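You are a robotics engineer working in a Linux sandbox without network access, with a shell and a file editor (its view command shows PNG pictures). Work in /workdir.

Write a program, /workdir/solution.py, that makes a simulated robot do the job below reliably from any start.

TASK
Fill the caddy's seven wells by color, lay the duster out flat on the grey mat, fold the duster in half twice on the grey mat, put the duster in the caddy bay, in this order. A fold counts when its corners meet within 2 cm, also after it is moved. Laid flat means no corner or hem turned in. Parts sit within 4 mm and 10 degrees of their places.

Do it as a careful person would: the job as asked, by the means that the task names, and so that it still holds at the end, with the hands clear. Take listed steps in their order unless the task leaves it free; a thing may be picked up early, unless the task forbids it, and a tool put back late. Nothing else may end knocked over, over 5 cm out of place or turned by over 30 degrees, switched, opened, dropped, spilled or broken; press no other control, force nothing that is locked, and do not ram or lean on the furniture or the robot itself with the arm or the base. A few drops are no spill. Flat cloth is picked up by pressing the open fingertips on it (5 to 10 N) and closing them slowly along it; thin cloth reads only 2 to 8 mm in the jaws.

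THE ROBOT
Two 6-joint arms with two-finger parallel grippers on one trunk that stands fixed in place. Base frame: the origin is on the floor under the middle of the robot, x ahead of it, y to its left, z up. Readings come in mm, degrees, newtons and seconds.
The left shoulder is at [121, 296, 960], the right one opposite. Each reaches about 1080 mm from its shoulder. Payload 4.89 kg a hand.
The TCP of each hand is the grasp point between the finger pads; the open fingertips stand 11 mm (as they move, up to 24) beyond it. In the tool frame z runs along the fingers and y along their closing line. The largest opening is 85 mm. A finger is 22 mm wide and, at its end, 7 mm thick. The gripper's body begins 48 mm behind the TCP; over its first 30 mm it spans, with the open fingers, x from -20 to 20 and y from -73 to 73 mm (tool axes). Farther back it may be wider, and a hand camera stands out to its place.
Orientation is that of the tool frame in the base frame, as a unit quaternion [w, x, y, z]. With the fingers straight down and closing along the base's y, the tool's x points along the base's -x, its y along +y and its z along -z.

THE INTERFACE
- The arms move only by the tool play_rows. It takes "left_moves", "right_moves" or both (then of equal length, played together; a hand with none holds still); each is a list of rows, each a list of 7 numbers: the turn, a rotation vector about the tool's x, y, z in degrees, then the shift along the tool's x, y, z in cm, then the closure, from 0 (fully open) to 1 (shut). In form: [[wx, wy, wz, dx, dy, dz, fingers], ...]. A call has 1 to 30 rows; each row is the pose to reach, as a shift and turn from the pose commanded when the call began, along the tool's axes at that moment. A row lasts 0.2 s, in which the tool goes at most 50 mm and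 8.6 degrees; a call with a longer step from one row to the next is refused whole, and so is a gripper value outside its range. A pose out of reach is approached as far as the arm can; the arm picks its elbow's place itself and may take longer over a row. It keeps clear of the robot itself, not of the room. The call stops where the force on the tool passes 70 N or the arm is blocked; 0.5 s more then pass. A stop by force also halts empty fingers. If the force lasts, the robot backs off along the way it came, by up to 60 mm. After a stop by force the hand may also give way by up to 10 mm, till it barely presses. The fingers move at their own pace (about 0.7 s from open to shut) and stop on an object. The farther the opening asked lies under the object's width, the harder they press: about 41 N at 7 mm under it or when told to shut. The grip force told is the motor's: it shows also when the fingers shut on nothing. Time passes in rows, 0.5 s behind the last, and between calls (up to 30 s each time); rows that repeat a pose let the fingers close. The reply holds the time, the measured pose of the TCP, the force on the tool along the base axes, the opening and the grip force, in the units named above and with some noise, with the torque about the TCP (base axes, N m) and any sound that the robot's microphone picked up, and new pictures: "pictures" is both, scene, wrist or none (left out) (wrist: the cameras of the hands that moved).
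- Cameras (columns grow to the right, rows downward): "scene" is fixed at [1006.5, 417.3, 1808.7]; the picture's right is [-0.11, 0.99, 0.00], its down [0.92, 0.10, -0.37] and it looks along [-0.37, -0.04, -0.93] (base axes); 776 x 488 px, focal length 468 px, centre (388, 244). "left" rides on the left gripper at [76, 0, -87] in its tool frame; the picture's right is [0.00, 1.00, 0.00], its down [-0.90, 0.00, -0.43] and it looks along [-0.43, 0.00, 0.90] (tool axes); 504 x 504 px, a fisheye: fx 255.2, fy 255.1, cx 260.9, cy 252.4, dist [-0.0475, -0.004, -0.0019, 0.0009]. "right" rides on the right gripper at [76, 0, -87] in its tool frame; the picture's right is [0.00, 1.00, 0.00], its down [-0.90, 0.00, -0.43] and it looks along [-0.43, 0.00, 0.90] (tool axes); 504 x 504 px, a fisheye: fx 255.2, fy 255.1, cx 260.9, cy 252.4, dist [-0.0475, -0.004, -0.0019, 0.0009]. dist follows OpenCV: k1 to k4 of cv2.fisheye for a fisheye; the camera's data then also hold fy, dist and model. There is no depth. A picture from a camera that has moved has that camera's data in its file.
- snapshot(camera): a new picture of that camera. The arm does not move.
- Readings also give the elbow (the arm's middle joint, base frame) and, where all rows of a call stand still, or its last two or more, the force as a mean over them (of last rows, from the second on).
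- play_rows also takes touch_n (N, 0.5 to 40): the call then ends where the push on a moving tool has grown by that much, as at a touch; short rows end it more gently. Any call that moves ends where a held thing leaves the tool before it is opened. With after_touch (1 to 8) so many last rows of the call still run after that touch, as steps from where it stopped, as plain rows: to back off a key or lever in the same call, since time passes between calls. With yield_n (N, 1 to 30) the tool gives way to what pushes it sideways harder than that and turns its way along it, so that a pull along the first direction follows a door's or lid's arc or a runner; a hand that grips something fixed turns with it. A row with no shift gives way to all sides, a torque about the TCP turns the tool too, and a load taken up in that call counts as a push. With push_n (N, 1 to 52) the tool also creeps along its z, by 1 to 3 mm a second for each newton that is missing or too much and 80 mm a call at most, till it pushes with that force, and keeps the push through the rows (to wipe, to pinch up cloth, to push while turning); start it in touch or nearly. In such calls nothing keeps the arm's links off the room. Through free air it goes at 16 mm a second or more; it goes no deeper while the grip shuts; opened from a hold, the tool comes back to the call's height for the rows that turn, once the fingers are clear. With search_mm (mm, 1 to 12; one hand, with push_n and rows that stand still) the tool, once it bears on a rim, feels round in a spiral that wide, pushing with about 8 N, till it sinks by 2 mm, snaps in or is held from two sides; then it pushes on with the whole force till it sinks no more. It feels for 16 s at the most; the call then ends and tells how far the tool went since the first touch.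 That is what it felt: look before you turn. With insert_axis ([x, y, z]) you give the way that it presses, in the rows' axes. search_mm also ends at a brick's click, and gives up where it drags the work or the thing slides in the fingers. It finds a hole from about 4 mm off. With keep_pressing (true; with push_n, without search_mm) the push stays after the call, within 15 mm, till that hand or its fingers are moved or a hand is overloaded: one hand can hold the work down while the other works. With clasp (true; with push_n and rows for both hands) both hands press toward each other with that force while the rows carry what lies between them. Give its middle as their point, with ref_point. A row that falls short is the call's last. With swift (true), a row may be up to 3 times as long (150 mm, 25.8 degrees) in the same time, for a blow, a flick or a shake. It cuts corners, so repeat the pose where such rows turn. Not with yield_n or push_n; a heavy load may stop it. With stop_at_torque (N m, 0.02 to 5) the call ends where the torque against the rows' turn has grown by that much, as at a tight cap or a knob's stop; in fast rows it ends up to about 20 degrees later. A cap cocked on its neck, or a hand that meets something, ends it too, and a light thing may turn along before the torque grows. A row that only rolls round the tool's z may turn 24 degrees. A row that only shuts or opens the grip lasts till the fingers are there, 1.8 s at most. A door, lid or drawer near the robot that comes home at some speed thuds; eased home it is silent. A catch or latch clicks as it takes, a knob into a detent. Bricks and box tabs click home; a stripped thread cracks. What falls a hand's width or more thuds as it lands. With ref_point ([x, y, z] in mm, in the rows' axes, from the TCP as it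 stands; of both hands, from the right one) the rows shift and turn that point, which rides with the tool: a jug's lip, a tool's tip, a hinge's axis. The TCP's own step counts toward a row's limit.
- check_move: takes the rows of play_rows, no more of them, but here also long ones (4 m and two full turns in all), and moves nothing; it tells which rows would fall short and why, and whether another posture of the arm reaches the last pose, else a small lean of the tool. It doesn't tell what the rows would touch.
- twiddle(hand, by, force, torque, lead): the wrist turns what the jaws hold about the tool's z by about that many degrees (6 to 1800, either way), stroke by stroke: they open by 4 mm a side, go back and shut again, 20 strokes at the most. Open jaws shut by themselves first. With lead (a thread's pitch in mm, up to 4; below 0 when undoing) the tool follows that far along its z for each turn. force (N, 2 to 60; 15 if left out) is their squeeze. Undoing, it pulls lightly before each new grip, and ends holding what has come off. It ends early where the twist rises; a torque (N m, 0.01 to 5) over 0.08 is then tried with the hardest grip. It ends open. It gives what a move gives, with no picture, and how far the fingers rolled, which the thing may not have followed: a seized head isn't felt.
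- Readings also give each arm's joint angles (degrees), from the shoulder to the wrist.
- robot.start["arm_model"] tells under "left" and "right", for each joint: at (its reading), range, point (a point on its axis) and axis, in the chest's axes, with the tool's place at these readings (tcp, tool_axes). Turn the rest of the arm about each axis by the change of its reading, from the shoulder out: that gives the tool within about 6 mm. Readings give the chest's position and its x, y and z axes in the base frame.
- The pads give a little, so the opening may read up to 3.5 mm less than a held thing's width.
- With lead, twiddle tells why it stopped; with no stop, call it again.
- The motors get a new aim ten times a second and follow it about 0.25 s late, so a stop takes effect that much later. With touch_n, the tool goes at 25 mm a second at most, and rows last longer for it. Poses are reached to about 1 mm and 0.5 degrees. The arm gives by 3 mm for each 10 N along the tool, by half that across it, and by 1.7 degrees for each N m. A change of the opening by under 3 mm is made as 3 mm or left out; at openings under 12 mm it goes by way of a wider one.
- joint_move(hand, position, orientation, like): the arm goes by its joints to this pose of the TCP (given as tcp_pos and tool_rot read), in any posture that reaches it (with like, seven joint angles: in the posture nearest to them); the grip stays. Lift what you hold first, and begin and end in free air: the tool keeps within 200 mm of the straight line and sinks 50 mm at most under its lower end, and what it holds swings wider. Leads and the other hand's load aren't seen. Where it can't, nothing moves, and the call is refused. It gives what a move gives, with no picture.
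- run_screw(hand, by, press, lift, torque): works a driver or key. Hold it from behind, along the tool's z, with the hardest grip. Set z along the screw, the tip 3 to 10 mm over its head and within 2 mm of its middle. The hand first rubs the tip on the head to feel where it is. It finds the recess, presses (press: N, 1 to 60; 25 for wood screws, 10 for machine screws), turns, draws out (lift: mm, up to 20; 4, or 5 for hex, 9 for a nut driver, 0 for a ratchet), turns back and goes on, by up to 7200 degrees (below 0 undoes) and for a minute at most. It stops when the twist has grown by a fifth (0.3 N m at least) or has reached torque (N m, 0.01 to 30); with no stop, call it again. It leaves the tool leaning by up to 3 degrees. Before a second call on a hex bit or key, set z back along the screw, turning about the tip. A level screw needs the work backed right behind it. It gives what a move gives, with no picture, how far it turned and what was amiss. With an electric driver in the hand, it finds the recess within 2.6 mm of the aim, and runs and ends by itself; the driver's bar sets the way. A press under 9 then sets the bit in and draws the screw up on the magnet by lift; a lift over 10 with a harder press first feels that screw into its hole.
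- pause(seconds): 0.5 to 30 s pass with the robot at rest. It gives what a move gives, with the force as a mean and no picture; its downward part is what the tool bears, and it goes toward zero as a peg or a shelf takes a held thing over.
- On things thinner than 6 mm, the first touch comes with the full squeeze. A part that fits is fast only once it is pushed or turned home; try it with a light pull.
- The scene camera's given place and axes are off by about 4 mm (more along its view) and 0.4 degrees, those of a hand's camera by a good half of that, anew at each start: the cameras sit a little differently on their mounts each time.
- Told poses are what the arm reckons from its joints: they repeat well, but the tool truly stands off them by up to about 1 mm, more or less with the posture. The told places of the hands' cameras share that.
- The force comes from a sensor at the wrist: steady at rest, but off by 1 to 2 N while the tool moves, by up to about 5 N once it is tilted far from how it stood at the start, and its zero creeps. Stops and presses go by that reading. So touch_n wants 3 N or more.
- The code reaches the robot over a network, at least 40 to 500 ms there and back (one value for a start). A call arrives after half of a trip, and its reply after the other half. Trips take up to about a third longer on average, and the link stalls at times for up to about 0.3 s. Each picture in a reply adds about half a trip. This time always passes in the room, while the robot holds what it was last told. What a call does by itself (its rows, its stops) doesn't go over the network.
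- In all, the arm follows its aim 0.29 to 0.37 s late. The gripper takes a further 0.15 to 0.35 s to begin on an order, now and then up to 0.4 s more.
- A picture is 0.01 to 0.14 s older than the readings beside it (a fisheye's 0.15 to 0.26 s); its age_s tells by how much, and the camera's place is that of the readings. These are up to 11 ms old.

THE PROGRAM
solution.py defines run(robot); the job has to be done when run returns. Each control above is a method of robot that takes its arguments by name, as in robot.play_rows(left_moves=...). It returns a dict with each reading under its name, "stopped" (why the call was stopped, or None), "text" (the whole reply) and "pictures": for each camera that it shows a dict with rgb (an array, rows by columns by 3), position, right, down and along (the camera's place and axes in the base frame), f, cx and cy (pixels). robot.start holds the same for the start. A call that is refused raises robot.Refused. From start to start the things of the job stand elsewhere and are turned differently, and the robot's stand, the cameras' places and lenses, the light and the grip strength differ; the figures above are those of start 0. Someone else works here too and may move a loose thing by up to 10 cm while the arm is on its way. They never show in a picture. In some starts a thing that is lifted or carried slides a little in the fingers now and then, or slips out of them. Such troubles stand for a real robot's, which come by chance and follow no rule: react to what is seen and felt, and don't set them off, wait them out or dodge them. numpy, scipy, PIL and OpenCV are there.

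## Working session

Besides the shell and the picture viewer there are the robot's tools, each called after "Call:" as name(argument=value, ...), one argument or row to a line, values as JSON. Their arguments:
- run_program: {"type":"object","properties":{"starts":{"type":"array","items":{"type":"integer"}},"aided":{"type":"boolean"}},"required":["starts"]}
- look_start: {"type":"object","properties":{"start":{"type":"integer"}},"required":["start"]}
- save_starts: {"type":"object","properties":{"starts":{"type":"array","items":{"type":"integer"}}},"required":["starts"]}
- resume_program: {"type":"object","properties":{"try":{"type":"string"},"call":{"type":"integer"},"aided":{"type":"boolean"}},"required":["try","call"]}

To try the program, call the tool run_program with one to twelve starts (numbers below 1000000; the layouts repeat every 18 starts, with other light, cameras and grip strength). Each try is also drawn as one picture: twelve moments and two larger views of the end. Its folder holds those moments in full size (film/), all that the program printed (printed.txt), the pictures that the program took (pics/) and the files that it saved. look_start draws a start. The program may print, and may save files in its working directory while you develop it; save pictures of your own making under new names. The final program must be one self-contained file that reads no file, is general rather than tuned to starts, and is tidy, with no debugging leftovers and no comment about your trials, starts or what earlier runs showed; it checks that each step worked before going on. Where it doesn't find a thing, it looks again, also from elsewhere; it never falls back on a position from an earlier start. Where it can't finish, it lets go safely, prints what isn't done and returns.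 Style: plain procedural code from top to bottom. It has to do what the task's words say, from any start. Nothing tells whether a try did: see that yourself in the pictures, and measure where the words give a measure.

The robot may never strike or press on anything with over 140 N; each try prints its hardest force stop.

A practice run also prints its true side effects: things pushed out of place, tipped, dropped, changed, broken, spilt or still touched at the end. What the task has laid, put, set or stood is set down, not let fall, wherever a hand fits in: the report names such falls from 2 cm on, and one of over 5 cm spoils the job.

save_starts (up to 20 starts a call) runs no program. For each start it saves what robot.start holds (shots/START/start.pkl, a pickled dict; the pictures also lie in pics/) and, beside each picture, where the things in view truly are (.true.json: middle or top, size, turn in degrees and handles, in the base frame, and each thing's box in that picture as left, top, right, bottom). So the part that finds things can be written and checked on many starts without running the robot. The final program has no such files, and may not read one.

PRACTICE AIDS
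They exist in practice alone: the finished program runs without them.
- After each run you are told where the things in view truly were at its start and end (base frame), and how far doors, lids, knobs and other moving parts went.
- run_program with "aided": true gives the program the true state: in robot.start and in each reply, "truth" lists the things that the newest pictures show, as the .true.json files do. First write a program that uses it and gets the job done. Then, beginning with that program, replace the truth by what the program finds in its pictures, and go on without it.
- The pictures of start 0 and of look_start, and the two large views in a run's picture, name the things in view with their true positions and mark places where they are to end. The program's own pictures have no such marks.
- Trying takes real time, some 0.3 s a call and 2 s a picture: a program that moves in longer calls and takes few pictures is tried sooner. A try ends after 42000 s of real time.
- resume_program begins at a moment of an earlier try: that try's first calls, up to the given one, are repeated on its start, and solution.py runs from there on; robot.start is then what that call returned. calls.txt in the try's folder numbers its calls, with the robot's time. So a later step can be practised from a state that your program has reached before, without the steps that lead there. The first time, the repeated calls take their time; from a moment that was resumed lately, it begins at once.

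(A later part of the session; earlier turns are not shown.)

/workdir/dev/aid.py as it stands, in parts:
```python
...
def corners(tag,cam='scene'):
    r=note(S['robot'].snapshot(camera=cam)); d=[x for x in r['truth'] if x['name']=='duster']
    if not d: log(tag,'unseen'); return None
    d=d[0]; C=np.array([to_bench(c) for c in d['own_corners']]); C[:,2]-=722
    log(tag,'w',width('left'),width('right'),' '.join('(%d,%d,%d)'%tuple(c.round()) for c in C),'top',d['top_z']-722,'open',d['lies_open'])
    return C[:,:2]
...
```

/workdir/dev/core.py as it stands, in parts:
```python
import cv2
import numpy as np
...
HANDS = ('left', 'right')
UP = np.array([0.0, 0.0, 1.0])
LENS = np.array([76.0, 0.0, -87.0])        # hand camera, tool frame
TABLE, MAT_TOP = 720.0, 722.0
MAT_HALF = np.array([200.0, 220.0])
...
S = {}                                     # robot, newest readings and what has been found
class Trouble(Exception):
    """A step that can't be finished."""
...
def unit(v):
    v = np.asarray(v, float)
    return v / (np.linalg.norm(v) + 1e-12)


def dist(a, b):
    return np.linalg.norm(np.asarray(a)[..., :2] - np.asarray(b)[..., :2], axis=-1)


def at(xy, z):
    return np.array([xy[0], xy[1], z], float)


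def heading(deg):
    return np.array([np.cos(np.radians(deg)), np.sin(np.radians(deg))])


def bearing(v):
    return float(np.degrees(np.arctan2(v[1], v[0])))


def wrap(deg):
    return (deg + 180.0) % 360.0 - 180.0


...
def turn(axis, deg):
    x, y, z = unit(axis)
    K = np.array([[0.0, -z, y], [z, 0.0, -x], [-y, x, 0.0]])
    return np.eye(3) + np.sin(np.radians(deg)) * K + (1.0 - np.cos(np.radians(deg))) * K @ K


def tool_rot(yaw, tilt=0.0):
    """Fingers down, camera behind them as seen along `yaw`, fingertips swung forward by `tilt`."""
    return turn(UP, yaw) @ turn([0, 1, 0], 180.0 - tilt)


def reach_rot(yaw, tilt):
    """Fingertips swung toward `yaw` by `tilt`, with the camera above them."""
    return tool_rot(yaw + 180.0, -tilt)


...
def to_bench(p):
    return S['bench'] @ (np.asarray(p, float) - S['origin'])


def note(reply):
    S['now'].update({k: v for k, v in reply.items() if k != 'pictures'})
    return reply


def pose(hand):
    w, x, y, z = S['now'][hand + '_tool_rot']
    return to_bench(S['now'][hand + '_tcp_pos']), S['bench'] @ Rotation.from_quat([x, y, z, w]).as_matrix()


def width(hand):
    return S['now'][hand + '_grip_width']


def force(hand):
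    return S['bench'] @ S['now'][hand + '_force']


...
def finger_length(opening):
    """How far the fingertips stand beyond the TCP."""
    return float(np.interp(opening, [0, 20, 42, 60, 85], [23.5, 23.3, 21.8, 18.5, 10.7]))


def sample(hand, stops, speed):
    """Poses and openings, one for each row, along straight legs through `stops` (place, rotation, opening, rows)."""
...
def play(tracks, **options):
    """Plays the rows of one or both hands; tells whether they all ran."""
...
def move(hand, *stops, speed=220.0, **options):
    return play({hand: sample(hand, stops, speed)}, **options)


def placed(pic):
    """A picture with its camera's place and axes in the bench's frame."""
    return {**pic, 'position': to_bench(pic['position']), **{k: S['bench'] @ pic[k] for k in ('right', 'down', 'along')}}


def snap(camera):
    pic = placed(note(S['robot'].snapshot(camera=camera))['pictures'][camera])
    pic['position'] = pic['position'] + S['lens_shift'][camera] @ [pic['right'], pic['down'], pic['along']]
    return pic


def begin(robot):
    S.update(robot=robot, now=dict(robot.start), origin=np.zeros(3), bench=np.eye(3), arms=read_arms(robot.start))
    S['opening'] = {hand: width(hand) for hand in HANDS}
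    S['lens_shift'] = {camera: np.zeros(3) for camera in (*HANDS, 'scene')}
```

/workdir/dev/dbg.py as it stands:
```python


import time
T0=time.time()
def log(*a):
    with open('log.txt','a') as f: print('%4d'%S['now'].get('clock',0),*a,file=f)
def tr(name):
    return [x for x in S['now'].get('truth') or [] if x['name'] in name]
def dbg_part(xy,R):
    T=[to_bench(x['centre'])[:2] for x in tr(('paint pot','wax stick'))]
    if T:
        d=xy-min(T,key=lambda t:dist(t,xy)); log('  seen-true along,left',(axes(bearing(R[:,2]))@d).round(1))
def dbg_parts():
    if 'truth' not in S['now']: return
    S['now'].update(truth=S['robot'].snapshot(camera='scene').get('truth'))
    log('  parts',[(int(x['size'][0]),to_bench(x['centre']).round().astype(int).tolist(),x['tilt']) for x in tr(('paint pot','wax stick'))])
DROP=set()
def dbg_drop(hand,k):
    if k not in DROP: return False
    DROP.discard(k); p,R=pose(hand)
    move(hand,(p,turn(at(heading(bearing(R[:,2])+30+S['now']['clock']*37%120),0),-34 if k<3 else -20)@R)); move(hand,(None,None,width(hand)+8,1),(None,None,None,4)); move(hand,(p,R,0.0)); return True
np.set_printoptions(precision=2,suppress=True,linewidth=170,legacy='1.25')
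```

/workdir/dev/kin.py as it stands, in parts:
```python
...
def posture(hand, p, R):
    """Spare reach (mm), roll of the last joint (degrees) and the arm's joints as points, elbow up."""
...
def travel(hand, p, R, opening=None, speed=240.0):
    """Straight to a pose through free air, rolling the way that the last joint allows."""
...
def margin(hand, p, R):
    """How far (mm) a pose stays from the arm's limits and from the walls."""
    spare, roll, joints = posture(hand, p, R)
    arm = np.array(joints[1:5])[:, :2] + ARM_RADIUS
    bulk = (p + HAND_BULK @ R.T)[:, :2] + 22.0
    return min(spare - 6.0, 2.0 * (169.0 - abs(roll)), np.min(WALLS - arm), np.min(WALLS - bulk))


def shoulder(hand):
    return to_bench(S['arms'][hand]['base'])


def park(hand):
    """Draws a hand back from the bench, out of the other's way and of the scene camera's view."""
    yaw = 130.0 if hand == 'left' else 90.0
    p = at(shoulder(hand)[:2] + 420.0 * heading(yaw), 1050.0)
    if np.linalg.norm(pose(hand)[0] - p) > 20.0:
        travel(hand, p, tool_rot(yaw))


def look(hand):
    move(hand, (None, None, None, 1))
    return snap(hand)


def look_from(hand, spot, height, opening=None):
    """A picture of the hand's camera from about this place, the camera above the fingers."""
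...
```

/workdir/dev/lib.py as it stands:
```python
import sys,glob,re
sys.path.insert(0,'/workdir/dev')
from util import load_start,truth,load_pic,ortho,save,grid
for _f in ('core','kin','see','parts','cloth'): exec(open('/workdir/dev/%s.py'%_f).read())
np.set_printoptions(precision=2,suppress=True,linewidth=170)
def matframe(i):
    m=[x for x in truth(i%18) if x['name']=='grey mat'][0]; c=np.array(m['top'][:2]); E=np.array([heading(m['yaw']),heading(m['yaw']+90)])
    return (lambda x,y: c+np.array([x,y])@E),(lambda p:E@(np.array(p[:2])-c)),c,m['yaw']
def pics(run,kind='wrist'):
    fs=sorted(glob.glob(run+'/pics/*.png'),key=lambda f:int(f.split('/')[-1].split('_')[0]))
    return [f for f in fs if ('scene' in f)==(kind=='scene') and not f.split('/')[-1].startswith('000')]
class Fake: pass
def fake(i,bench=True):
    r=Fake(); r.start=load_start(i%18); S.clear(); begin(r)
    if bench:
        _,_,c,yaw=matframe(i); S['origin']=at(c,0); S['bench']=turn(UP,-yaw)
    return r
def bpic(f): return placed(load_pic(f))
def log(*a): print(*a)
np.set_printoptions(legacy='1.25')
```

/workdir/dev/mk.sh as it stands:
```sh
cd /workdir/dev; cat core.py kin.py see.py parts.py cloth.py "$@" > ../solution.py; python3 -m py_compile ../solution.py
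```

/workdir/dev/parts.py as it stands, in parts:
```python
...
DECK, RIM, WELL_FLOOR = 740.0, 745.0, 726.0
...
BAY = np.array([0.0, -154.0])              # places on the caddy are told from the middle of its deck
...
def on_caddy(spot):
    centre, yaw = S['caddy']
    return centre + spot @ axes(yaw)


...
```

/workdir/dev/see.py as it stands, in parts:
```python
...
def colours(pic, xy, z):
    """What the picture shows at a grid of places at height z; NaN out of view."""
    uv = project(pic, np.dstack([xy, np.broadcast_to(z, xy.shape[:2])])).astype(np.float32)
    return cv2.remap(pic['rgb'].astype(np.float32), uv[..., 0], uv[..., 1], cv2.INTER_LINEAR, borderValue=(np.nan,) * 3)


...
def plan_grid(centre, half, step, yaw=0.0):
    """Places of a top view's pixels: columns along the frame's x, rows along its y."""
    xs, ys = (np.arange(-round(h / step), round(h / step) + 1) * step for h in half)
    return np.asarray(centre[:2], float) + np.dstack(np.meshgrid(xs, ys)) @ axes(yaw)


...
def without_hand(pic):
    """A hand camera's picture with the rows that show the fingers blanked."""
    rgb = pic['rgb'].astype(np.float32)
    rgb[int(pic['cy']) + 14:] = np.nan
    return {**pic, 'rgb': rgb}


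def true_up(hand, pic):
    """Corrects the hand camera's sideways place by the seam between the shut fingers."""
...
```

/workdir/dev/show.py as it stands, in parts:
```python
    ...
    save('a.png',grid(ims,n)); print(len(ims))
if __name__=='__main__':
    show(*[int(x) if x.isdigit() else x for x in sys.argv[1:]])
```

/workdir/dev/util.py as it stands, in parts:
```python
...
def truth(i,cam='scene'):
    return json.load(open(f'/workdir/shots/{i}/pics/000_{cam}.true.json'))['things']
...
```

```bash
cd /workdir/dev; cat > cloth.py <<'E'


# ---------------------------------------------------------------- seeing the duster

SIDE = 298.0                               # of the flat duster


def yellowness(rgb):
    return np.nan_to_num((rgb[..., :2].min(-1) - rgb[..., 2]) / (rgb[..., :2].max(-1) + 20.0))


def disc(radius):
    return cv2.getStructuringElement(cv2.MORPH_ELLIPSE, (2 * radius + 1, 2 * radius + 1))


def duster_outline(pic, z=MAT_TOP + 2.0):
    """Points 1 mm apart round the largest strongly yellow patch of the bench, counter-clockwise; None if there is none."""
    grid = plan_grid((130.0, 10.0), (560.0, 330.0), 1.0)
    yellow = cv2.GaussianBlur(yellowness(colours(pic, grid, z)), (0, 0), 1.0)
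    if np.sum(yellow > 0.36) < 1500:
        return None
    level = np.percentile(yellow[yellow > 0.36], 75)
    core = cv2.morphologyEx(np.uint8(yellow > 0.66 * level), cv2.MORPH_OPEN, disc(2))
    mask = cv2.morphologyEx(cv2.dilate(core, disc(4)) & (yellow > 0.42 * level), cv2.MORPH_CLOSE, disc(2))
    rings = cv2.findContours(mask, cv2.RETR_EXTERNAL, cv2.CHAIN_APPROX_NONE)[0]
    if not rings:
        return None
    column, row = max(rings, key=cv2.contourArea)[::-1, 0].T
    ring = ndimage.gaussian_filter1d(grid[row, column], 1.5, axis=0, mode='wrap')
    run = np.cumsum(dist(ring, np.roll(ring, 1, 0)))
    return np.column_stack([np.interp(np.arange(run[-1]), run, c, period=run[-1]) for c in ring.T])


def share(ring):
    """How much of the flat duster an outline covers."""
    return cv2.contourArea(np.float32(ring)) / SIDE ** 2


def cross(a, b):
    return a[..., 0] * b[..., 1] - a[..., 1] * b[..., 0]


def stretch(ring, first, last):
    return np.roll(ring, -first, 0)[:(last - first) % len(ring) + 1]


def line_through(points):
    along, spot = cv2.fitLine(np.float32(points), cv2.DIST_HUBER, 1.0, 0.01, 0.01).reshape(2, 2).astype(float)
    return spot, along * np.sign(along @ (points[-1] - points[0]) + 1e-9)


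def meeting(a, b):
    return a[0] + a[1] * cross(b[0] - a[0], b[1]) / (cross(a[1], b[1]) + 1e-9)


def four_corners(ring):
    """Where the four sides of a roughly square-cornered outline meet, counter-clockwise."""
    marks = np.sort(cv2.convexHull(np.float32(ring[::4]), returnPoints=False)[:, 0]) * 4
    hull = ring[marks]
    spans = cross(hull[None, :, None] - hull[:, None, None], hull[None, None, :] - hull[:, None, None])
    i, j = np.unravel_index((spans.max(2) - spans.min(2)).argmax(), spans.shape[:2])
    marks = np.sort(marks[[i, spans[i, j].argmin(), j, spans[i, j].argmax()]])
    sides = [stretch(ring, a, b) for a, b in zip(marks, np.roll(marks, -1))]
    lines = [line_through(side[len(side) // 12:len(side) - len(side) // 12]) for side in sides]
    return np.array([meeting(lines[k - 1], lines[k]) for k in range(4)])


def likely_corners(ring):
    """Points of an outline that may be corners of the cloth: how unlike one each is, its index, and the directions of its two hems."""
    onward, back = (np.roll(ring, -step, 0) - ring for step in (30, -30))
    angle = np.degrees(np.arctan2(cross(onward, back), np.sum(onward * back, 1))) % 360.0
    found = []
    for k in np.flatnonzero((ndimage.minimum_filter1d(angle, 61, mode='wrap') == angle) & (angle < 135.0)):
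        hems = stretch(ring, k + 10, k + 70), stretch(ring, k - 70, k - 10)[::-1]
        lines = [line_through(hem) for hem in hems]
        bent = sum(abs(cross(hem - spot, along)).max() for hem, (spot, along) in zip(hems, lines))
        skew = abs(wrap(bearing(lines[1][1]) - bearing(lines[0][1]) - 90.0))
        found.append((min(bent / 5.0, 2.0) + skew / 15.0 + min(dist(meeting(*lines), ring[k]) / 15.0, 1.5), k, lines[0][1], lines[1][1]))
    return found


def hem_at(pic, spot, outward):
    """Where the yellow ends on a line through `spot`."""
    grid = plan_grid(spot, (30.0, 8.0), 0.5, bearing(outward))
    profile = yellowness(colours(pic, grid, MAT_TOP + 1.0)).mean(0)
    return grid[16, np.convolve(profile, [-1, -1, -1, -1, 0, 1, 1, 1, 1], 'valid').argmax() + 4]


def survey():
    """The duster's outline with both hands drawn back."""
    for hand in HANDS[::-1]:
        park(hand)
    ring = duster_outline(snap('scene'))
    dbg_cloth('survey') #DBG
    for spot in [(0.0, -60.0), (300.0, -60.0), (0.0, 160.0), (300.0, 160.0)]:
        if ring is not None and share(ring) > 0.08:
            return ring
        ring = duster_outline(without_hand(look_from(S['lead'], np.array(spot), 1090.0, 0.0)))
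        park(S['lead'])
    raise Trouble('the duster is not to be seen')


def measure(centre, yaw, z):
    """The duster's outline seen from above along `yaw`, which makes it truest across that line."""
    hand, height = S['lead'], 1100.0
    views = [(at(centre[:2] - 0.2 * (height - TABLE) * heading(a), height) - reach_rot(a, 8.0) @ LENS, reach_rot(a, 8.0)) for a in (yaw, yaw + 180.0)]
    views += [(at(centre[:2] + 0.2 * (height - TABLE) * heading(a), height) - tool_rot(a, 8.0) @ LENS, tool_rot(a, 8.0)) for a in (yaw, yaw + 180.0)]
    views = [view for view in views if margin(hand, *view) > 0.0]
    if views:
        travel(hand, *views[0], 0.0)
    ring = duster_outline(without_hand(look(hand) if views else look_from(hand, centre, height, 0.0)), z)
    park(hand)
    return ring


# ---------------------------------------------------------------- planning for one or both hands

def tip_pose(tip, R, opening=0.0):
    """The TCP's place with the fingertips over `tip` and their lowest edge at its height."""
    return tip - finger_length(opening) * R[:, 2] + 11.0 * abs(R[2, 0]) * UP


def arm_gap(poses):
    """The least gap between the two arms, taken as chains of balls."""
    chains = []
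    for hand, (p, R) in poses.items():
        base, elbow, fore, neck, wrist, _ = posture(hand, p, R)[2]
        side, flange = S['arms'][hand]['side'] * np.cross(UP, unit(at(elbow - base, 0.0))), p - 110.0 * R[:, 2]
        links = [(base + side, elbow + side, 70.0), (elbow, fore, 50.0), (neck, wrist, 50.0), (wrist, flange, 50.0), (flange, p, 30.0), (flange, p + R @ LENS, 30.0)]
        chains.append(np.concatenate([np.linspace([*a, radius], [*b, radius], 12) for a, b, radius in links]))
    a, b = chains[0][:, None], chains[-1]
    return np.min(np.linalg.norm(a[..., :3] - b[:, :3], axis=2) - a[..., 3] - b[:, 3]) if len(chains) > 1 else np.inf


def reaching(hand, tip, R, level):
    """Swing (degrees), TCP and rotation that bring the fingertips to `tip`; with `level` both stay at one height."""
    axis = np.cross(at(tip - shoulder(hand), 0.0), UP)
    axis = R[:, 1] * np.sign(R[:, 1] @ axis + 1e-9) if level else axis
    for swing in range(0, 46, 3):
        Q = turn(axis, swing) @ R
        if min(margin(hand, tip_pose(tip + rise * UP, Q), Q) for rise in (0.0, 70.0 * level)) > 2.0:
            return swing, tip_pose(tip, Q), Q
    return None


def plan_ways(ways, leaning=None):
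    """Poses along each hand's way, a list of fingertip places and closing directions that begins with the pinch; None if there are none.
    The leaning hand has its fingertips swung toward the left of the closing direction, its camera under it."""
    choices = []
    for hand, way in ways.items():
        choices.append([])
        for side, lean in [(90.0, 30.0)] if hand == leaning else [(90.0, 0.0), (-90.0, 0.0)]:
            track = [reaching(hand, tip, tool_rot(closing + side, lean), k == 0) for k, (tip, closing) in enumerate(way)]
            if all(track):
                rolls = np.array([posture(hand, p, R)[1] for _, p, R in track])
                if np.all(abs(np.diff(rolls)) < 150.0):
                    choices[-1].append((max(t[0] for t in track) + 2 * track[0][0] + abs(rolls).max() / 10, [t[1:] for t in track]))
    for combination in sorted(itertools.product(*choices), key=lambda c: sum(cost for cost, _ in c)):
        tracks = [track for _, track in combination]
        if all(arm_gap(dict(zip(ways, poses))) > 12.0 for poses in zip(*tracks)):
            return dict(zip(ways, tracks))
    return None


def bar_ways(grips, route):
    """Ways for two hands that hold the ends of a line of cloth. `grips` gives each hand's pinch as place and closing direction,
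    `route` the line's middle, height, bearing from the left hand to the right, and length."""
    ways = {}
    for hand, sign in zip(HANDS, (-0.5, 0.5)):
        xy, closing = grips[hand]
        ways[hand] = [(at(xy, MAT_TOP), closing)]
        across = 90.0 * np.sign(wrap(closing - route[0][2]))
        ways[hand] += [(at(middle + sign * length * heading(yaw), MAT_TOP + z), yaw + across) for middle, z, yaw, length in route]
    return ways


def swung(grips, height, start, yaw):
    """A route that lifts a line of cloth to this height and takes it, turning, to a new place."""
    line = grips['right'][0] - grips['left'][0]
    middle, length = (grips['right'][0] + grips['left'][0]) / 2, np.linalg.norm(line)
    turning = wrap(yaw - bearing(line))
    steps = [(0.0, 60.0), (0.25, height), (0.5, height), (0.75, height), (1.0, height)]
    return [(middle + t * (start - middle), z, bearing(line) + t * turning, length) for t, z in steps]


# ---------------------------------------------------------------- handling cloth

def together(*legs, speed=150.0, **options):
    """Moves hands in step. Each leg gives, by hand, (place, rotation, opening) and the least number of rows."""
    now = {hand: (*pose(hand), S['opening'][hand]) for stops, _ in legs for hand in stops}
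    tracks = {hand: [] for hand in now}
    for stops, rows in legs:
        for hand, old in now.items():
            now[hand] = p, R, _ = [a if b is None else b for a, b in zip(old, (*stops.get(hand, ()), None, None, None))]
            rows = max(rows, np.linalg.norm(p - old[0]) / (0.2 * speed), np.degrees(Rotation.from_matrix(old[1].T @ R).magnitude()) / 8.0)
        for hand in now:
            tracks[hand].append((*now[hand], np.ceil(rows)))
    return play({hand: sample(hand, track, speed) for hand, track in tracks.items()}, **options)


def shifted(hands, shift):
    return {hand: (pose(hand)[0] + shift,) for hand in hands}


def opened(hands, opening):
    return {hand: (None, None, opening) for hand in hands}


def has_cloth(hands):
    return all(width(hand) > 0.8 for hand in hands)


def press(grips, opening, push=7.5):
    """Sets the open fingertips on the cloth, at a place and with a rotation for each hand."""
    over = lambda z: {hand: (tip_pose(at(xy, MAT_TOP + z), R, opening), R, opening) for hand, (xy, R) in grips.items()}
    together((over(22.0), 2), (over(7.0), 3))
    together((opened(grips, opening), 7), push_n=push)


def gather(hands, push=7.5):
    """Closes the pressed fingers slowly along the cloth and eases off."""
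    if not together((opened(hands, 0.0), 9), ({}, 2), push_n=push):
        together((opened(hands, 0.0), 1), ({}, 3), push_n=push)
    log('  gathered', [(round(force(hand)[2], 1), width(hand)) for hand in hands]) #DBG
    together((shifted(hands, 6.0 * UP), 2), ({}, 2))
    return has_cloth(hands)


def follow(tracks, first, last=None, speed=130.0):
    """Takes the held cloth along a part of the planned tracks; tells whether it got there in the fingers."""
    legs = list(zip(*(track[first:last] for track in tracks.values())))
    for k, leg in enumerate(legs):
        if not together((dict(zip(tracks, leg)), 1), speed=speed) and has_cloth(tracks):
            together((dict(zip(tracks, leg)), 1), speed=speed)
        if not has_cloth(tracks):
            log('LOST', first + k, [width(hand) for hand in HANDS]) #DBG
            return False
    return True


def let_go(hands, opening=30.0):
    """Lowers whatever is still held to the bench, opens and rises."""
    for hand in hands:
        p, R = pose(hand)
        tip = p + finger_length(0.0) * R[:, 2]
        if has_cloth([hand]) and S['opening'][hand] == 0.0 and tip[2] > MAT_TOP + 35.0:
            low = reaching(hand, at(np.clip(tip[:2], -130.0, 130.0), MAT_TOP + 25.0), R, False)
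            if low:
                move(hand, low[1:], speed=130.0)
    together((opened(hands, opening), 3), ({}, 2))
    for _ in range(2):
        if together((shifted(hands, 60.0 * UP), 4)):
            break


def smooth_out(hands, outward):
    """Opens the fingers on a hem that has been laid and strokes it outward."""
    together((opened(hands, 40.0), 3), ({}, 2))
    low = {hand: tip_pose(at(pose(hand)[0] + finger_length(40.0) * pose(hand)[1][:, 2], MAT_TOP + 6.0 + 20.0 * abs(pose(hand)[1][2, 1])), pose(hand)[1], 40.0) for hand in hands}
    together(({hand: (low[hand],) for hand in hands}, 2), ({hand: (low[hand] + at(34.0 * outward, 0.0),) for hand in hands}, 5), ({}, 1))
    together((shifted(hands, 60.0 * UP), 4))


def pinch_corners(tracks, corners):
    """Looks at each corner from close above, corrects the aim by what it sees, and pinches."""
    grips = {}
    for hand, (corner, inward) in corners.items():
        p, R = tracks[hand][0]
        xy = (p + finger_length(0.0) * R[:, 2])[:2]
        travel(hand, tip_pose(at(xy, MAT_TOP + 70.0), R), R, 85.0)
        ring = duster_outline(look(hand))
        near = [] if ring is None else ring[dist(ring, corner) < 28.0]
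        if len(near) < 20:
            return False
        seen = near[np.argmin(near @ inward)]
        log('  corner', hand, corner, seen - corner) #DBG
        grips[hand] = xy + seen - corner, R
    press(grips, 45.0)
    return gather(list(grips))


# ---------------------------------------------------------------- laying the duster flat

def drag_by_corner(ring, corners):
    """Draws the duster across the mat by one corner, which opens it out behind."""
    hand, start, goal = S['lead'], np.array([255.0, -135.0]), np.array([-85.0, 45.0])
    for _, k, onward, back in sorted(corners, key=lambda c: c[0] + ring[c[1]][0] / 40.0):
        inward = unit(onward + back)
        xy, ahead = ring[k] + 34.0 * inward, unit(goal - start)
        closing = bearing(inward)
        trailing = closing + wrap(bearing(-ahead) - closing)
        if dist(xy, goal) > 260.0 and inward @ ahead < -0.3:
            way = [(at(xy, MAT_TOP + 55.0), closing), (at((xy + goal) / 2, MAT_TOP + 75.0), trailing)]
        else:
            way = [(at(xy, MAT_TOP + 100.0), closing), (at((xy + start) / 2, MAT_TOP + 385.0), (closing + trailing) / 2),
                   (at(start, MAT_TOP + 385.0), trailing), (at(start + 40.0 * ahead, MAT_TOP + 330.0), trailing)]
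        way += [(at(goal - 30.0 * ahead, MAT_TOP + 65.0), trailing), (at(goal + 6.0 * ahead, MAT_TOP + 28.0), trailing), (at(goal, MAT_TOP + 15.0), trailing)]
        tracks = plan_ways({hand: [(at(xy, MAT_TOP), closing)] + way})
        if tracks:
            log('drag', ring[k], len(way)) #DBG
            if pinch_corners(tracks, {hand: (ring[k], inward)}) and follow(tracks, 1):
                smooth_out([hand], ahead)
            else:
                let_go([hand], 45.0)
            return


def plan_lay(ring, a, b):
    """Tracks that hang the duster from two corners and lay it out on the mat, the corners by hand, and the way that it is drawn."""
    ahead, yaw = (np.array([-1.0, 0.0]), -90.0) if S['oblique'] else (np.array([0.0, 1.0]), 0.0)
    end = np.array([20.0 * S['oblique'], -55.0]) + (SIDE / 2 - 37.0) * ahead
    ends = [(ring[a[1]], a[2], heading(bearing(a[2]) + 90.0)), (ring[b[1]], b[3], heading(bearing(b[3]) - 90.0))]
    ends.sort(key=lambda e: e[0] @ heading(yaw))
    grips = {hand: (corner + 16.0 * along + 15.0 * inward, bearing(inward)) for hand, (corner, along, inward) in zip(HANDS, ends)}
    route = swung(grips, 300.0, end - 305.0 * ahead, yaw)
    span = min(SIDE - 38.0, route[0][3] + 45.0)
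    route += [(end - back * ahead, z, route[-1][2], span) for back, z in ((305.0, 300.0), (275.0, 250.0), (80.0, 80.0), (10.0, 25.0), (0.0, 15.0))]
    return plan_ways(bar_ways(grips, route)), {hand: (e[0], unit(e[1] + e[2])) for hand, e in zip(HANDS, ends)}, ahead


def lay_by_hem(ring, corners):
    """Hangs the duster from the two likeliest ends of a hem and lays it on the mat; False if no such hem is in reach."""
    pairs = []
    for a, b in itertools.permutations(corners, 2):
        chord, hem = ring[b[1]] - ring[a[1]], stretch(ring, a[1], b[1])
        length = np.linalg.norm(chord)
        pairs.append((a[0] + b[0] + abs(length - SIDE + 5.0) / 15.0 + abs(cross(hem - hem[0], unit(chord))).max() / 12.0 + 9 * (length > SIDE + 20.0), a, b))
    log('pairs', [(round(c, 1), ring[a[1]].round(), ring[b[1]].round()) for c, a, b in sorted(pairs, key=lambda pair: pair[0])[:3]]) #DBG
    for flaw, a, b in sorted(pairs, key=lambda pair: pair[0]):
        tracks, held, ahead = plan_lay(ring, a, b) if flaw < 12.0 else (None, None, None)
        if tracks:
            if pinch_corners(tracks, held) and follow(tracks, 1, 6):
                together(({hand: track[6] for hand, track in tracks.items()}, 8), touch_n=6.0)
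                log('  taut', dist(pose('left')[0], pose('right')[0]).round(), force('left'), force('right')) #DBG
                slack = {hand: pose(hand)[0] - track[6][0] for hand, track in tracks.items()}
                if follow({hand: [(p + at(slack[hand], 0.0), R) for p, R in track] for hand, track in tracks.items()}, 7):
                    smooth_out(HANDS, ahead)
                    return True
            let_go(HANDS, 45.0)
            return True
    return False


def on_mat(points):
    return bool((abs(points) < MAT_HALF - 2.0).all())


def lies_flat(ring):
    if share(ring) < 0.9 or not on_mat(ring):
        return False
    quad = four_corners(ring)
    sides, missing = dist(quad, np.roll(quad, -1, 0)), [dist(ring, corner).min() for corner in quad]
    dent = max(cv2.pointPolygonTest(np.float32(quad), tuple(point), True) for point in ring[::5])
    log('flat?', round(share(ring), 3), sides, np.round(missing, 1), round(dent, 1)) #DBG
    return share(ring) > 0.95 and sides.min() > SIDE - 15.0 and max(missing) < 12.0 and dent < 10.0


def lay_flat():
    chance = np.random.default_rng(0)
    for attempt in range(16):
        ring = survey()
        if lies_flat(ring):
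            return ring
        corners = [(flaw + min(attempt / 3, 2.0) * chance.random(), *rest) for flaw, *rest in likely_corners(ring)]
        log('share', round(share(ring), 2), [(round(c[0], 1), ring[c[1]].round()) for c in corners]) #DBG
        if share(ring) < 0.45 or not lay_by_hem(ring, corners):
            drag_by_corner(ring, corners)
    raise Trouble('the duster does not lie flat')
E
sed -i 's/^import cv2$/import itertools\n\nimport cv2/' core.py
cat >> dbg.py <<'E'
def dbg_cloth(tag,cam=None):
    if 'truth' not in S['now']: return
    if cam: note(S['robot'].snapshot(camera=cam))
    d=tr(('duster',))
    if not d: return log(tag,'unseen')
    d=d[0]; C=np.array([to_bench(c) for c in d['own_corners']]); C[:,2]-=722
    G=np.linalg.norm(C[:,None]-C,axis=2); pairs=min(max(G[0,1],G[2,3]),max(G[0,3],G[1,2]))
    log('TRUE',tag,' '.join('(%d,%d,%d)'%tuple(c.round()) for c in C),'top',d['top_z']-722,'open',d['lies_open'],'pairs %d all %d'%(pairs,G.max()),'w',width('left'),width('right'))
def dbg_begin(robot):
    begin(robot)
    for h in HANDS: S['opening'][h]=width(h) if width(h)>8 else 0.0
    m=[x for x in note(robot.snapshot(camera='scene'))['truth'] if x['name']=='grey mat'][0]
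    S['origin']=at(m['top'],0); S['bench']=turn(UP,-m['yaw'])
    S['oblique']=dist(shoulder('right'),(0,0))>1000.
    S['lead']='left' if S['oblique'] else 'right'
    S['caddy']=np.array([508.,42.]),0.
E
cat > t4.py <<'E'
from lib import *
def stand(i):
    r=fake(i); S['oblique']=dist(shoulder('right'),(0,0))>1000.; S['lead']='left' if S['oblique'] else 'right'; return r
def rep(tag,T):
    if not T: return print(tag,None)
    print(tag,{h:[(int(np.degrees(np.arccos(-R[2,2]))),int(posture(h,p,R)[1])) for p,R in t] for h,t in T.items()},[int(min(999,arm_gap(dict(zip(T,P))))) for P in zip(*T.values())])
if __name__=='__main__':
  for i in range(18):
    r=stand(i); ring=duster_outline(placed(r.start['pictures']['scene']))
    d=[x for x in truth(i) if x['name']=='duster'][0]; c3=to_bench(d['own_corners'][3])
    C=sorted(likely_corners(ring),key=lambda c:c[0]+ring[c[1]][0]/40)
    print(i,int(shoulder('right')[0]),round(share(ring),2),c3[:2].round(),[(round(c[0],1),ring[c[1]].round()) for c in C[:3]])
  for i in (0,1,8):
    stand(i); ring=duster_outline(bpic(pics('/workdir/runs/008_start%d'%i,'scene')[-1])); ring=ring+[100,80]
    C=likely_corners(ring); print(i,round(share(ring),2),[(round(c[0],1),ring[c[1]].round()) for c in C])
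    for a,b in zip(C,C[1:]+C[:1]): rep(' ',plan_lay(ring,a,b)[0])
E
python3 t4.py | sed 's/array//g' | cut -c1-330
```

```text
0 314 0.32 [249.  38.] [(1.1, ([256.,  35.])), (2.7, ([ 308., -186.])), (1.5, ([394.,  39.]))]
1 444 0.29 [214. -39.] [(1.4, ([219., -42.])), (3.9, ([ 303., -243.])), (4.0, ([333.,  -3.]))]
2 314 0.33 [203. -30.] [(2.7, ([201., -35.])), (1.4, ([353.,  -1.])), (3.2, ([ 294., -232.]))]
3 445 0.31 [205. -71.] [(1.8, ([206., -75.])), (0.9, ([356., -22.])), (3.5, ([ 287., -240.]))]
4 314 0.35 [201. -35.] [(1.6, ([197., -38.])), (3.6, ([ 216., -172.])), (1.5, ([361.,   1.]))]
5 314 0.33 [206. -49.] [(3.2, ([198., -47.])), (1.0, ([338.,  14.])), (5.6, ([ 230., -183.]))]
6 395 0.35 [202.  -9.] [(1.0, ([210.,  -9.])), (3.4, ([ 297., -231.])), (3.7, ([ 353., -204.]))]
7 394 0.32 [200. -27.] [(5.4, ([202., -30.])), (2.1, ([349.,   6.])), (7.1, ([ 224., -177.]))]
8 314 0.29 [245. -28.] [(1.0, ([247., -32.])), (5.4, ([345., -23.])), (9.3, ([ 309., -232.]))]
9 294 0.32 [220.   3.] [(1.5, ([227.,   2.])), (2.9, ([338.,  24.])), (4.2, ([ 325., -207.]))]
10 445 0.33 [200. -72.] [(2.2, ([213., -78.])), (0.9, ([378., -24.])), (4.3, ([ 248., -195.]))]
11 314 0.34 [209. -30.] [(3.7, ([222., -29.])), (0.9, ([360.,   3.])), (5.0, ([ 241., -199.]))]
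12 395 0.33 [238. -24.] [(1.1, ([238., -30.])), (1.6, ([358., -11.])), (3.5, ([ 306., -241.]))]
13 314 0.33 [235. -33.] [(1.5, ([236., -41.])), (2.8, ([ 279., -251.])), (5.2, ([ 222., -198.]))]
14 394 0.32 [194. -36.] [(1.9, ([197., -42.])), (2.0, ([ 290., -228.])), (0.8, ([355.,   4.]))]
15 394 0.32 [226. -25.] [(2.5, ([236., -22.])), (4.0, ([ 328., -218.])), (3.8, ([350.,   8.]))]
16 444 0.3 [220.  -2.] [(2.5, ([219.,  -3.])), (1.4, ([344.,  34.])), (3.7, ([ 290., -198.]))]
17 314 0.31 [215. -30.] [(3.1, ([219., -32.])), (2.9, ([ 277., -232.])), (1.1, ([359.,  -6.]))]
0 0.72 [(3.6, ([ 121., -129.])), (0.8, ([258., -75.])), (0.5, ([133., 182.])), (2.6, ([-92., -10.]))]
  None
  {'left': [(0, 52), (0, 49), (0, 44), (0, 40), (0, 36), (0, 32), (0, 32), (0, 29), (0, 13), (0, 6), (0, 5)], 'right': [(18, 24), (18, 29), (24, 23), (18, 16), (12, 9), (6, 2), (6, 2), (3, 0), (6, -12), (9, -16), (9, -16)]} [138, 135, 143, 137, 124, 101, 109, 93, 69, 35, 32]
  None
  {'left': [(0, 68), (0, 70), (0, 61), (0, 52), (0, 42), (0, 33), (0, 32), (0, 30), (0, 13), (0, 6), (0, 5)], 'right': [(21, 61), (12, 57), (18, 43), (15, 30), (12, 16), (12, 2), (6, 2), (3, 0), (6, -12), (9, -16), (12, -16)]} [103, 76, 91, 88, 84, 84, 105, 90, 71, 36, 33]
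1 0.36 [(2.8, ([ 267., -115.])), (2.6, ([ 318., -100.])), (0.3, ([210., 162.])), (5.6, ([19., 67.])), (5.1, ([10., 25.])), (2.3, ([ 44., -18.])), (8.6, ([227., -49.]))]
  None
  None
  {'left': [(0, -42), (0, -43), (0, -50), (0, -57), (0, -64), (0, -71), (0, -73), (0, -74), (0, -78), (0, -79), (0, -79)], 'right': [(0, 109), (0, 109), (0, 100), (0, 90), (0, 79), (0, 66), (0, 68), (0, 69), (0, 74), (0, 76), (0, 76)]} [70, 70, 78, 81, 81, 81, 126, 126, 126, 126, 126]
  None
  None
  {'left': [(0, -38), (0, -77), (0, -76), (0, -74), (0, -73), (0, -71), (0, -74), (0, -75), (0, -78), (0, -79), (0, -79)], 'right': [(0, 10), (0, 74), (0, 73), (0, 71), (0, 69), (0, 67), (0, 69), (0, 70), (0, 75), (0, 76), (0, 76)]} [89, 89, 89, 89, 89, 89, 134, 134, 134, 134, 134]
  None
8 0.64 [(3.2, ([ 179., -110.])), (0.3, ([139., 154.])), (2.8, ([-107.,  -13.])), (1.3, ([  94., -155.]))]
  {'left': [(0, 49), (0, 31), (0, 31), (0, 31), (0, 32), (0, 32), (0, 32), (0, 29), (0, 13), (0, 6), (0, 5)], 'right': [(12, 8), (12, 6), (21, 5), (15, 4), (12, 3), (9, 2), (6, 2), (3, 0), (6, -12), (9, -16), (9, -16)]} [105, 104, 123, 111, 104, 95, 109, 93, 69, 35, 32]
  None
  {'left': [(0, 58), (0, 62), (0, 56), (0, 49), (0, 41), (0, 33), (0, 32), (0, 29), (0, 13), (0, 6), (0, 5)], 'right': [(12, 52), (9, 49), (15, 37), (12, 26), (12, 14), (9, 2), (6, 2), (3, 0), (6, -12), (9, -16), (12, -16)]} [86, 74, 88, 84, 85, 78, 107, 91, 70, 36, 32]
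  None
```

```bash
cd /workdir/dev; python3 - <<'E'
s=open('cloth.py').read()
a=s.index('def follow('); b=s.index('def let_go(')
s=s[:a]+'''def follow(tracks, first, last=None, speed=130.0):
    """Takes the held cloth along a part of the planned tracks, keeping each hand as far off its track as it is now.
    Tells whether the cloth is still in the fingers."""
    off = {hand: track[first - 1][1].T @ at(pose(hand)[0] - track[first - 1][0], 0.0) for hand, track in tracks.items()}
    legs = [({hand: (p + at(R @ off[hand], 0.0), R) for hand, (p, R) in zip(tracks, poses)}, 1) for poses in zip(*tracks.values())]
    arrived = together(*legs[first:last], speed=speed)
    if not arrived: log('LOST', [width(hand) for hand in HANDS]) #DBG
    return has_cloth(tracks) and (arrived or together(legs[first:last][-1], speed=speed) or has_cloth(tracks))


'''+s[b:]
s=s.replace('''                slack = {hand: pose(hand)[0] - track[6][0] for hand, track in tracks.items()}
                if follow({hand: [(p + at(slack[hand], 0.0), R) for p, R in track] for hand, track in tracks.items()}, 7):
''','''                if follow(tracks, 7):
''')
s=s.replace("np.array([20.0 * S['oblique'], -55.0])","np.array([20.0 * S['oblique'], -48.0])")
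s+='''

# ---------------------------------------------------------------- folding and stowing

def midline(ring, yaw):
    """The middles of the two opposite sides of an outline that lie along `yaw`, in that order."""
    quad = four_corners(ring)
    middles = (quad + np.roll(quad, -1, 0)) / 2
    k = np.argmin(middles @ heading(yaw))
    return middles[k], middles[k - 2]


def fold_ways(grips, end, yaw, ahead):
    """Ways that lift the cloth by its middle line till both halves hang, and lay that line down at `end`."""
    route = swung(grips, 168.0, end - 180.0 * ahead, yaw)
    return bar_ways(grips, route + [(end - back * ahead, z, *route[-1][2:]) for back, z in ((150.0, 125.0), (20.0, 22.0), (0.0, 12.0))])


def fold_once(ring):
    """Lifts the flat duster by the middles of two opposite hems and lays it down doubled."""
    a, b = midline(ring, -90.0 * S['oblique'])
    ring = measure((a + b) / 2, bearing(b - a), MAT_TOP + 2.0)
    if ring is None or share(ring) < 0.9:
        return False
    a, b = midline(ring, bearing(b - a))
    log('fold 1', a, b); dbg_cloth('flat') #DBG
    along = unit(b - a)
    grips = {'left': (a + 25.0 * along, bearing(along) + 90.0), 'right': (b - 25.0 * along, bearing(along) + 90.0)}
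    end, ahead = (np.array([25.0, -168.0]), heading(-82.0)) if S['oblique'] else (np.array([-15.0, -28.0]), heading(98.0))
    tracks = plan_ways(fold_ways(grips, end, 8.0, ahead))
    if not tracks:
        return False
    grips = {hand: (grips[hand][0], tracks[hand][0][1]) for hand in HANDS}
    for hand, (xy, R) in grips.items():
        travel(hand, tip_pose(at(xy, MAT_TOP + 70.0), R), R, 43.0)
    press(grips, 43.0)
    done = gather(HANDS) and follow(tracks, 1)
    let_go(HANDS)
    return done


def fold_again(ring):
    """Lifts the doubled duster by its middle line and lays it down in four. The top layer is first slid back a little,
    so that the fingers at the loose hems can take the bottom one."""
    far, near = midline(ring, -82.0)
    ring = measure((far + near) / 2, bearing(near - far), MAT_TOP + 4.0)
    if ring is None or share(ring) < 0.4:
        return False
    far, near = midline(ring, bearing(near - far))
    log('fold 2', far, near); dbg_cloth('doubled') #DBG
    (loose, hem), (other, crease) = (('left', far), ('right', near))[::1 if S['oblique'] else -1]
    inward, yaw = unit(crease - hem), bearing(near - far)
    grips = {loose: (hem + 15.0 * inward, bearing(inward) - 90.0), other: (crease - 8.0 * inward, bearing(inward) - 90.0)}
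    end = np.array([140.0 if S['oblique'] else 60.0, (far + near)[1] / 2 + 10.0])
    tracks = plan_ways(fold_ways(grips, end, yaw, heading(yaw + 90.0)), loose)
    if not tracks:
        return False
    R, Q = tracks[loose][0][1], tracks[other][0][1]
    travel(loose, tip_pose(at(hem, MAT_TOP + 70.0), R), R, 56.0)
    move(loose, (tip_pose(at(hem, MAT_TOP + 25.0), R), R))
    travel(other, tip_pose(at(crease - 40.0 * inward, MAT_TOP + 60.0), Q), Q, 80.0)
    press({other: (crease - 40.0 * inward, Q)}, 80.0, 5.0)
    together((shifted([other], at(13.0 * inward, 0.0)), 5), ({}, 2), push_n=5.0)
    seen = hem_at(snap(loose), hem, -inward)
    log('  hem', (seen - hem) @ inward); dbg_cloth('slid') #DBG
    press({loose: (seen + 15.5 * inward, R)}, 56.0, 8.0)
    for _ in range(2):
        if move(other, (tip_pose(at(crease - 12.0 * inward, MAT_TOP + 50.0), Q), Q)):
            break
    done = gather([loose], 8.0)
    if done:
        move(other, (None, None, V.get('wo', 28.0), 3))
        seen = hem_at(snap(other), crease, inward)
        log('  crease', (seen - crease) @ inward); dbg_cloth('N') #DBG
        press({other: (crease - V.get('io', 12.0) * inward, Q)}, V.get('wo', 28.0), 8.0)
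        done = gather([other], 8.0)
        move(other, (pose(other)[0] + at(4.0 * inward, 0.0),))
        dbg_cloth('O', loose) #DBG
    done = done and follow(tracks, 1)
    dbg_cloth('down', loose) #DBG
    let_go(HANDS)
    return done


def stow(ring):
    """Takes the folded duster by the middle of its last fold and draws it over the wall into the bay."""
    hand = S['lead']
    back, front = midline(ring, 8.0)
    ring = measure((back + front) / 2, bearing(front - back) + 90.0, MAT_TOP + 6.0)
    quad = four_corners(ring)
    k = np.argmax((quad + np.roll(quad, -1, 0)) @ heading(8.0))
    fold, closing = (quad[k] + quad[k - 3]) / 2, bearing(quad[k - 3] - quad[k]) - 90.0
    outward, bay, yaw = heading(closing), on_caddy(BAY), closing + (S['caddy'][1] - closing + 45.0) % 90.0 - 45.0
    pin, ahead = fold - 30.0 * outward, heading(yaw)
    way = [(at(pin, MAT_TOP), closing), (at(pin + 5.0 * outward, MAT_TOP + 45.0), closing), (at(pin + 50.0 * outward, MAT_TOP + 100.0), closing)]
    way += [(at(bay + step * ahead, WELL_FLOOR + z), yaw) for step, z in ((-170.0, 96.0), (-10.0, 96.0), (45.0, 50.0), (58.0, 22.0), (56.0, 12.0))]
    tracks = plan_ways({hand: way})
    log('stow', quad); dbg_cloth('packet') #DBG
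    R = tracks[hand][0][1]
    centred = lambda opening: pin + opening / 2 * outward
    travel(hand, tip_pose(at(centred(52.0), MAT_TOP + 70.0), R), R, 52.0)
    press({hand: (centred(52.0), R)}, 52.0, 7.0)
    z = pose(hand)[0][2]
    move(hand, *[(at(tip_pose(at(centred(w), z), R, w), z), R, w, 2) for w in np.linspace(46.0, 0.0, 9)], (None, None, 0.0, 2), push_n=7.0)
    move(hand, (None, None, 0.0, 3), push_n=7.0)
    dbg_cloth('scooped', hand) #DBG
    done = has_cloth([hand]) and follow(tracks, 1, speed=100.0)
    dbg_cloth('in bay', hand) #DBG
    let_go([hand], 26.0)
    return done
'''
open('cloth.py','w').write(s)
E
echo "V={}" >> dbg.py
cat > e1.py <<'E'


def run(robot):
    dbg_begin(robot)
    for h in HANDS[::-1]: park(h)
    true_up(S['lead'],look_from(S['lead'],np.array([0.,0.]),1000.,0.))
    ring=lay_flat()
    log('fold1',fold_once(ring))
    log('fold2',fold_again(survey()))
    log('stow',stow(survey()))
    for h in HANDS[::-1]: park(h)
    dbg_cloth('end','scene')
E
sh mk.sh dbg.py e1.py
cat > t5.py <<'E'
from t4 import *
for i in (0,3,6,9):
    stand(i); D=S['oblique']; c=np.array([20.*D,-48.]); al=heading(-90.*D)
    grips={'left':(c-124*al,bearing(al)+90),'right':(c+124*al,bearing(al)+90)}
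    end, ahead = (np.array([25.0, -168.0]), heading(-82.0)) if D else (np.array([-15.0, -28.0]), heading(98.0))
    rep('f1',plan_ways(fold_ways(grips,end,8.,ahead)))
    crease=end+ahead*20; hem=crease-ahead*149; inward=ahead; loose,other=('left','right') if D else ('right','left')
    grips = {loose: (hem + 15.0 * inward, bearing(inward) - 90.0), other: (crease - 8.0 * inward, bearing(inward) - 90.0)}
    end = np.array([140.0 if D else 60.0, (hem+crease)[1] / 2 + 10.0])
    rep('f2',plan_ways(fold_ways(grips, end, -82., heading(8.)), loose))
E
python3 t5.py | cut -c1-330
```

```text
f1 None
f2 {'left': [(30, -160), (30, -160), (30, -162), (30, -163), (30, -164), (30, -165), (30, -163), (30, -152), (30, -151)], 'right': [(3, -1), (3, -1), (6, -2), (6, -3), (9, -4), (9, -5), (6, -3), (0, 4), (0, 5)]} [78, 78, 80, 74, 64, 54, 77, 77, 77]
f1 {'left': [(0, -78), (0, -78), (0, -76), (0, -73), (0, -69), (0, -66), (0, -67), (0, -71), (0, -72)], 'right': [(0, 75), (0, 75), (0, 76), (0, 78), (0, 79), (0, 80), (0, 81), (0, 82), (0, 82)]} [148, 148, 148, 147, 147, 148, 148, 148, 148]
f2 {'left': [(0, 26), (0, 26), (0, 24), (0, 22), (0, 20), (0, 18), (0, 20), (0, 29), (0, 30)], 'right': [(30, -19), (30, -19), (30, -21), (30, -23), (30, -25), (30, -27), (30, -25), (30, -15), (30, -14)]} [35, 35, 35, 35, 35, 35, 35, 35, 35]
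f1 {'left': [(0, -75), (0, -75), (0, -72), (0, -68), (0, -65), (0, -61), (0, -63), (0, -67), (0, -68)], 'right': [(0, 78), (0, 78), (0, 80), (0, 82), (0, 83), (0, 85), (0, 85), (0, 86), (0, 86)]} [148, 148, 148, 147, 147, 148, 148, 148, 148]
f2 {'left': [(0, 29), (0, 29), (0, 27), (0, 26), (0, 24), (0, 22), (0, 24), (0, 32), (0, 33)], 'right': [(30, -15), (30, -15), (30, -17), (30, -20), (30, -22), (30, -24), (30, -22), (30, -11), (30, -9)]} [35, 35, 35, 35, 35, 35, 35, 35, 35]
f1 {'left': [(0, -68), (0, -68), (0, -64), (0, -61), (0, -57), (0, -53), (0, -54), (0, -60), (0, -61)], 'right': [(0, -93), (0, -93), (0, -91), (0, -88), (0, -86), (0, -84), (0, -85), (0, -86), (0, -86)]} [93, 93, 93, 93, 93, 93, 93, 93, 93]
f2 {'left': [(0, 35), (0, 35), (0, 34), (0, 32), (0, 30), (0, 29), (0, 31), (3, 38), (6, 38)], 'right': [(30, -7), (30, -7), (30, -9), (30, -12), (30, -14), (30, -17), (30, -14), (30, -2), (30, 0)]} [35, 35, 35, 35, 35, 35, 35, 31, 26]
```

```bash
cd /workdir/dev; sed -i 's/for swing in range(0, 46, 3)/for swing in range(0, 58, 3)/; s/np.array(\[25.0, -168.0\])/np.array([30.0, -178.0])/' cloth.py t5.py; python3 t5.py | head -2 | cut -c1-330; sh mk.sh dbg.py e1.py
```

```text
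f1 {'left': [(0, 16), (0, 16), (0, 35), (0, 55), (0, 77), (0, 101), (0, 102), (0, 107), (0, 108)], 'right': [(6, -10), (6, -10), (9, 17), (18, 44), (30, 70), (51, 93), (39, 94), (3, 96), (0, 96)]} [81, 81, 112, 127, 131, 125, 114, 93, 93]
f2 {'left': [(30, -160), (30, -160), (30, -161), (30, -162), (30, -164), (30, -165), (30, -162), (30, -152), (30, -151)], 'right': [(0, -1), (0, -1), (6, -2), (6, -3), (6, -4), (6, -5), (3, -3), (0, 4), (0, 5)]} [77, 77, 80, 74, 64, 54, 77, 77, 77]
```

Call:
run_program(
  starts=[0,1],
  aided=true,
)

```text
start 0: the program crashed; ended at 578 s after 252 calls; force stops 12, the hardest at 155 N; side effects: none; picture: runs/056_start0/film.png
truly, at the start (base frame, mm): paint pot middle [902.0, 544.0, 746.0], turned -174.0 degrees; paint pot middle [1018.0, 430.0, 746.0], turned 88.0 degrees; paint pot middle [834.0, 450.0, 746.0], turned -53.0 degrees; wax stick middle [976.0, 555.0, 745.0], turned -111.0 degrees; wax stick middle [899.0, 426.0, 745.0], turned 79.0 degrees; wax stick middle [957.0, 597.0, 745.0], turned 116.0 degrees; wax stick middle [907.0, 341.0, 745.0], turned 9.0 degrees; duster middle [750.0, 270.0, 736.0], its own corners [[678.0, 295.0, 721.0], [650.0, 208.0, 721.0], [849.0, 327.0, 722.0], [785.0, 398.0, 722.0]], 35% lying open; grey mat top [582.0, 547.0, 722.0], turned -45.0 degrees; caddy bay top [862.0, 108.0, 726.0], turned -45.0 degrees
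truly, at the end (base frame, mm): paint pot middle [902.0, 544.0, 746.0], turned -174.0 degrees; paint pot middle [1018.0, 430.0, 746.0], turned 88.0 degrees; paint pot middle [834.0, 450.0, 746.0], turned -53.0 degrees; wax stick middle [976.0, 555.0, 745.0], turned -111.0 degrees; wax stick middle [899.0, 426.0, 745.0], turned 79.0 degrees; wax stick middle [957.0, 597.0, 745.0], turned 116.0 degrees; wax stick middle [907.0, 341.0, 745.0], turned 9.0 degrees; duster middle [617.0, 497.0, 729.0], its own corners [[533.0, 660.0, 723.0], [659.0, 480.0, 742.0], [604.0, 320.0, 741.0], [613.0, 444.0, 723.0]], 42% lying open; grey mat top [582.0, 547.0, 722.0], turned -45.0 degrees; caddy bay top [862.0, 108.0, 726.0], turned -45.0 degrees; work shorts middle [310.0, 776.0, 746.0], its own corners (two of the hem, then the upper outer ends) [[384.0, 811.0, 721.0], [265.0, 680.0, 721.0], [314.0, 787.0, 741.0], [342.0, 773.0, 748.0]], the middle of its top edge [389.0, 798.0, 744.0], 21% lying open
Traceback (most recent call last):
  File "solution.py", line 1324, in run
    ring=lay_flat()
  File "solution.py", line 1168, in lay_flat
    raise Trouble('the duster does not lie flat')
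<run_path>.Trouble: the duster does not lie flat

start 1: the program crashed; ended at 846 s after 304 calls; force stops 0; side effects: none; picture: runs/056_start1/film.png
truly, at the start (base frame, mm): paint pot middle [1038.0, -258.0, 746.0], turned 143.0 degrees; paint pot middle [924.0, -332.0, 746.0], turned -59.0 degrees; paint pot middle [851.0, -309.0, 746.0], turned 107.0 degrees; wax stick middle [900.0, -214.0, 745.0], turned -147.0 degrees; wax stick middle [949.0, -224.0, 745.0], turned -159.0 degrees; wax stick middle [1002.0, -322.0, 745.0], turned 23.0 degrees; wax stick middle [954.0, -394.0, 745.0], turned -109.0 degrees; duster middle [661.0, -273.0, 737.0], its own corners [[633.0, -238.0, 721.0], [553.0, -273.0, 721.0], [793.0, -291.0, 721.0], [759.0, -189.0, 722.0]], 32% lying open; grey mat top [798.0, 25.0, 722.0], turned -90.0 degrees; caddy bay top [686.0, -483.0, 726.0], turned -90.0 degrees
truly, at the end (base frame, mm): paint pot middle [1038.0, -258.0, 746.0], turned 143.0 degrees; paint pot middle [924.0, -332.0, 746.0], turned -59.0 degrees; paint pot middle [851.0, -309.0, 746.0], turned 107.0 degrees; wax stick middle [902.0, -213.0, 745.0], turned -150.0 degrees; wax stick middle [949.0, -224.0, 745.0], turned -159.0 degrees; wax stick middle [1002.0, -322.0, 745.0], turned 23.0 degrees; wax stick middle [954.0, -394.0, 745.0], turned -109.0 degrees; duster middle [764.0, 33.0, 724.0], its own corners [[631.0, 178.0, 743.0], [899.0, 171.0, 723.0], [887.0, -115.0, 723.0], [636.0, -97.0, 737.0]], 92% lying open; grey mat top [798.0, 25.0, 722.0], turned -90.0 degrees; caddy bay top [686.0, -483.0, 726.0], turned -90.0 degrees; work shorts middle [768.0, 380.0, 746.0], its own corners (two of the hem, then the upper outer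 ends) [[845.0, 352.0, 721.0], [668.0, 344.0, 721.0], [779.0, 384.0, 741.0], [789.0, 355.0, 748.0]], the middle of its top edge [840.0, 339.0, 744.0], 21% lying open; touch-up caddy middle [748.0, -483.0, 738.0], turned -90.0 degrees
Traceback (most recent call last):
  File "solution.py", line 1324, in run
    ring=lay_flat()
  File "solution.py", line 1168, in lay_flat
    raise Trouble('the duster does not lie flat')
<run_path>.Trouble: the duster does not lie flat
```

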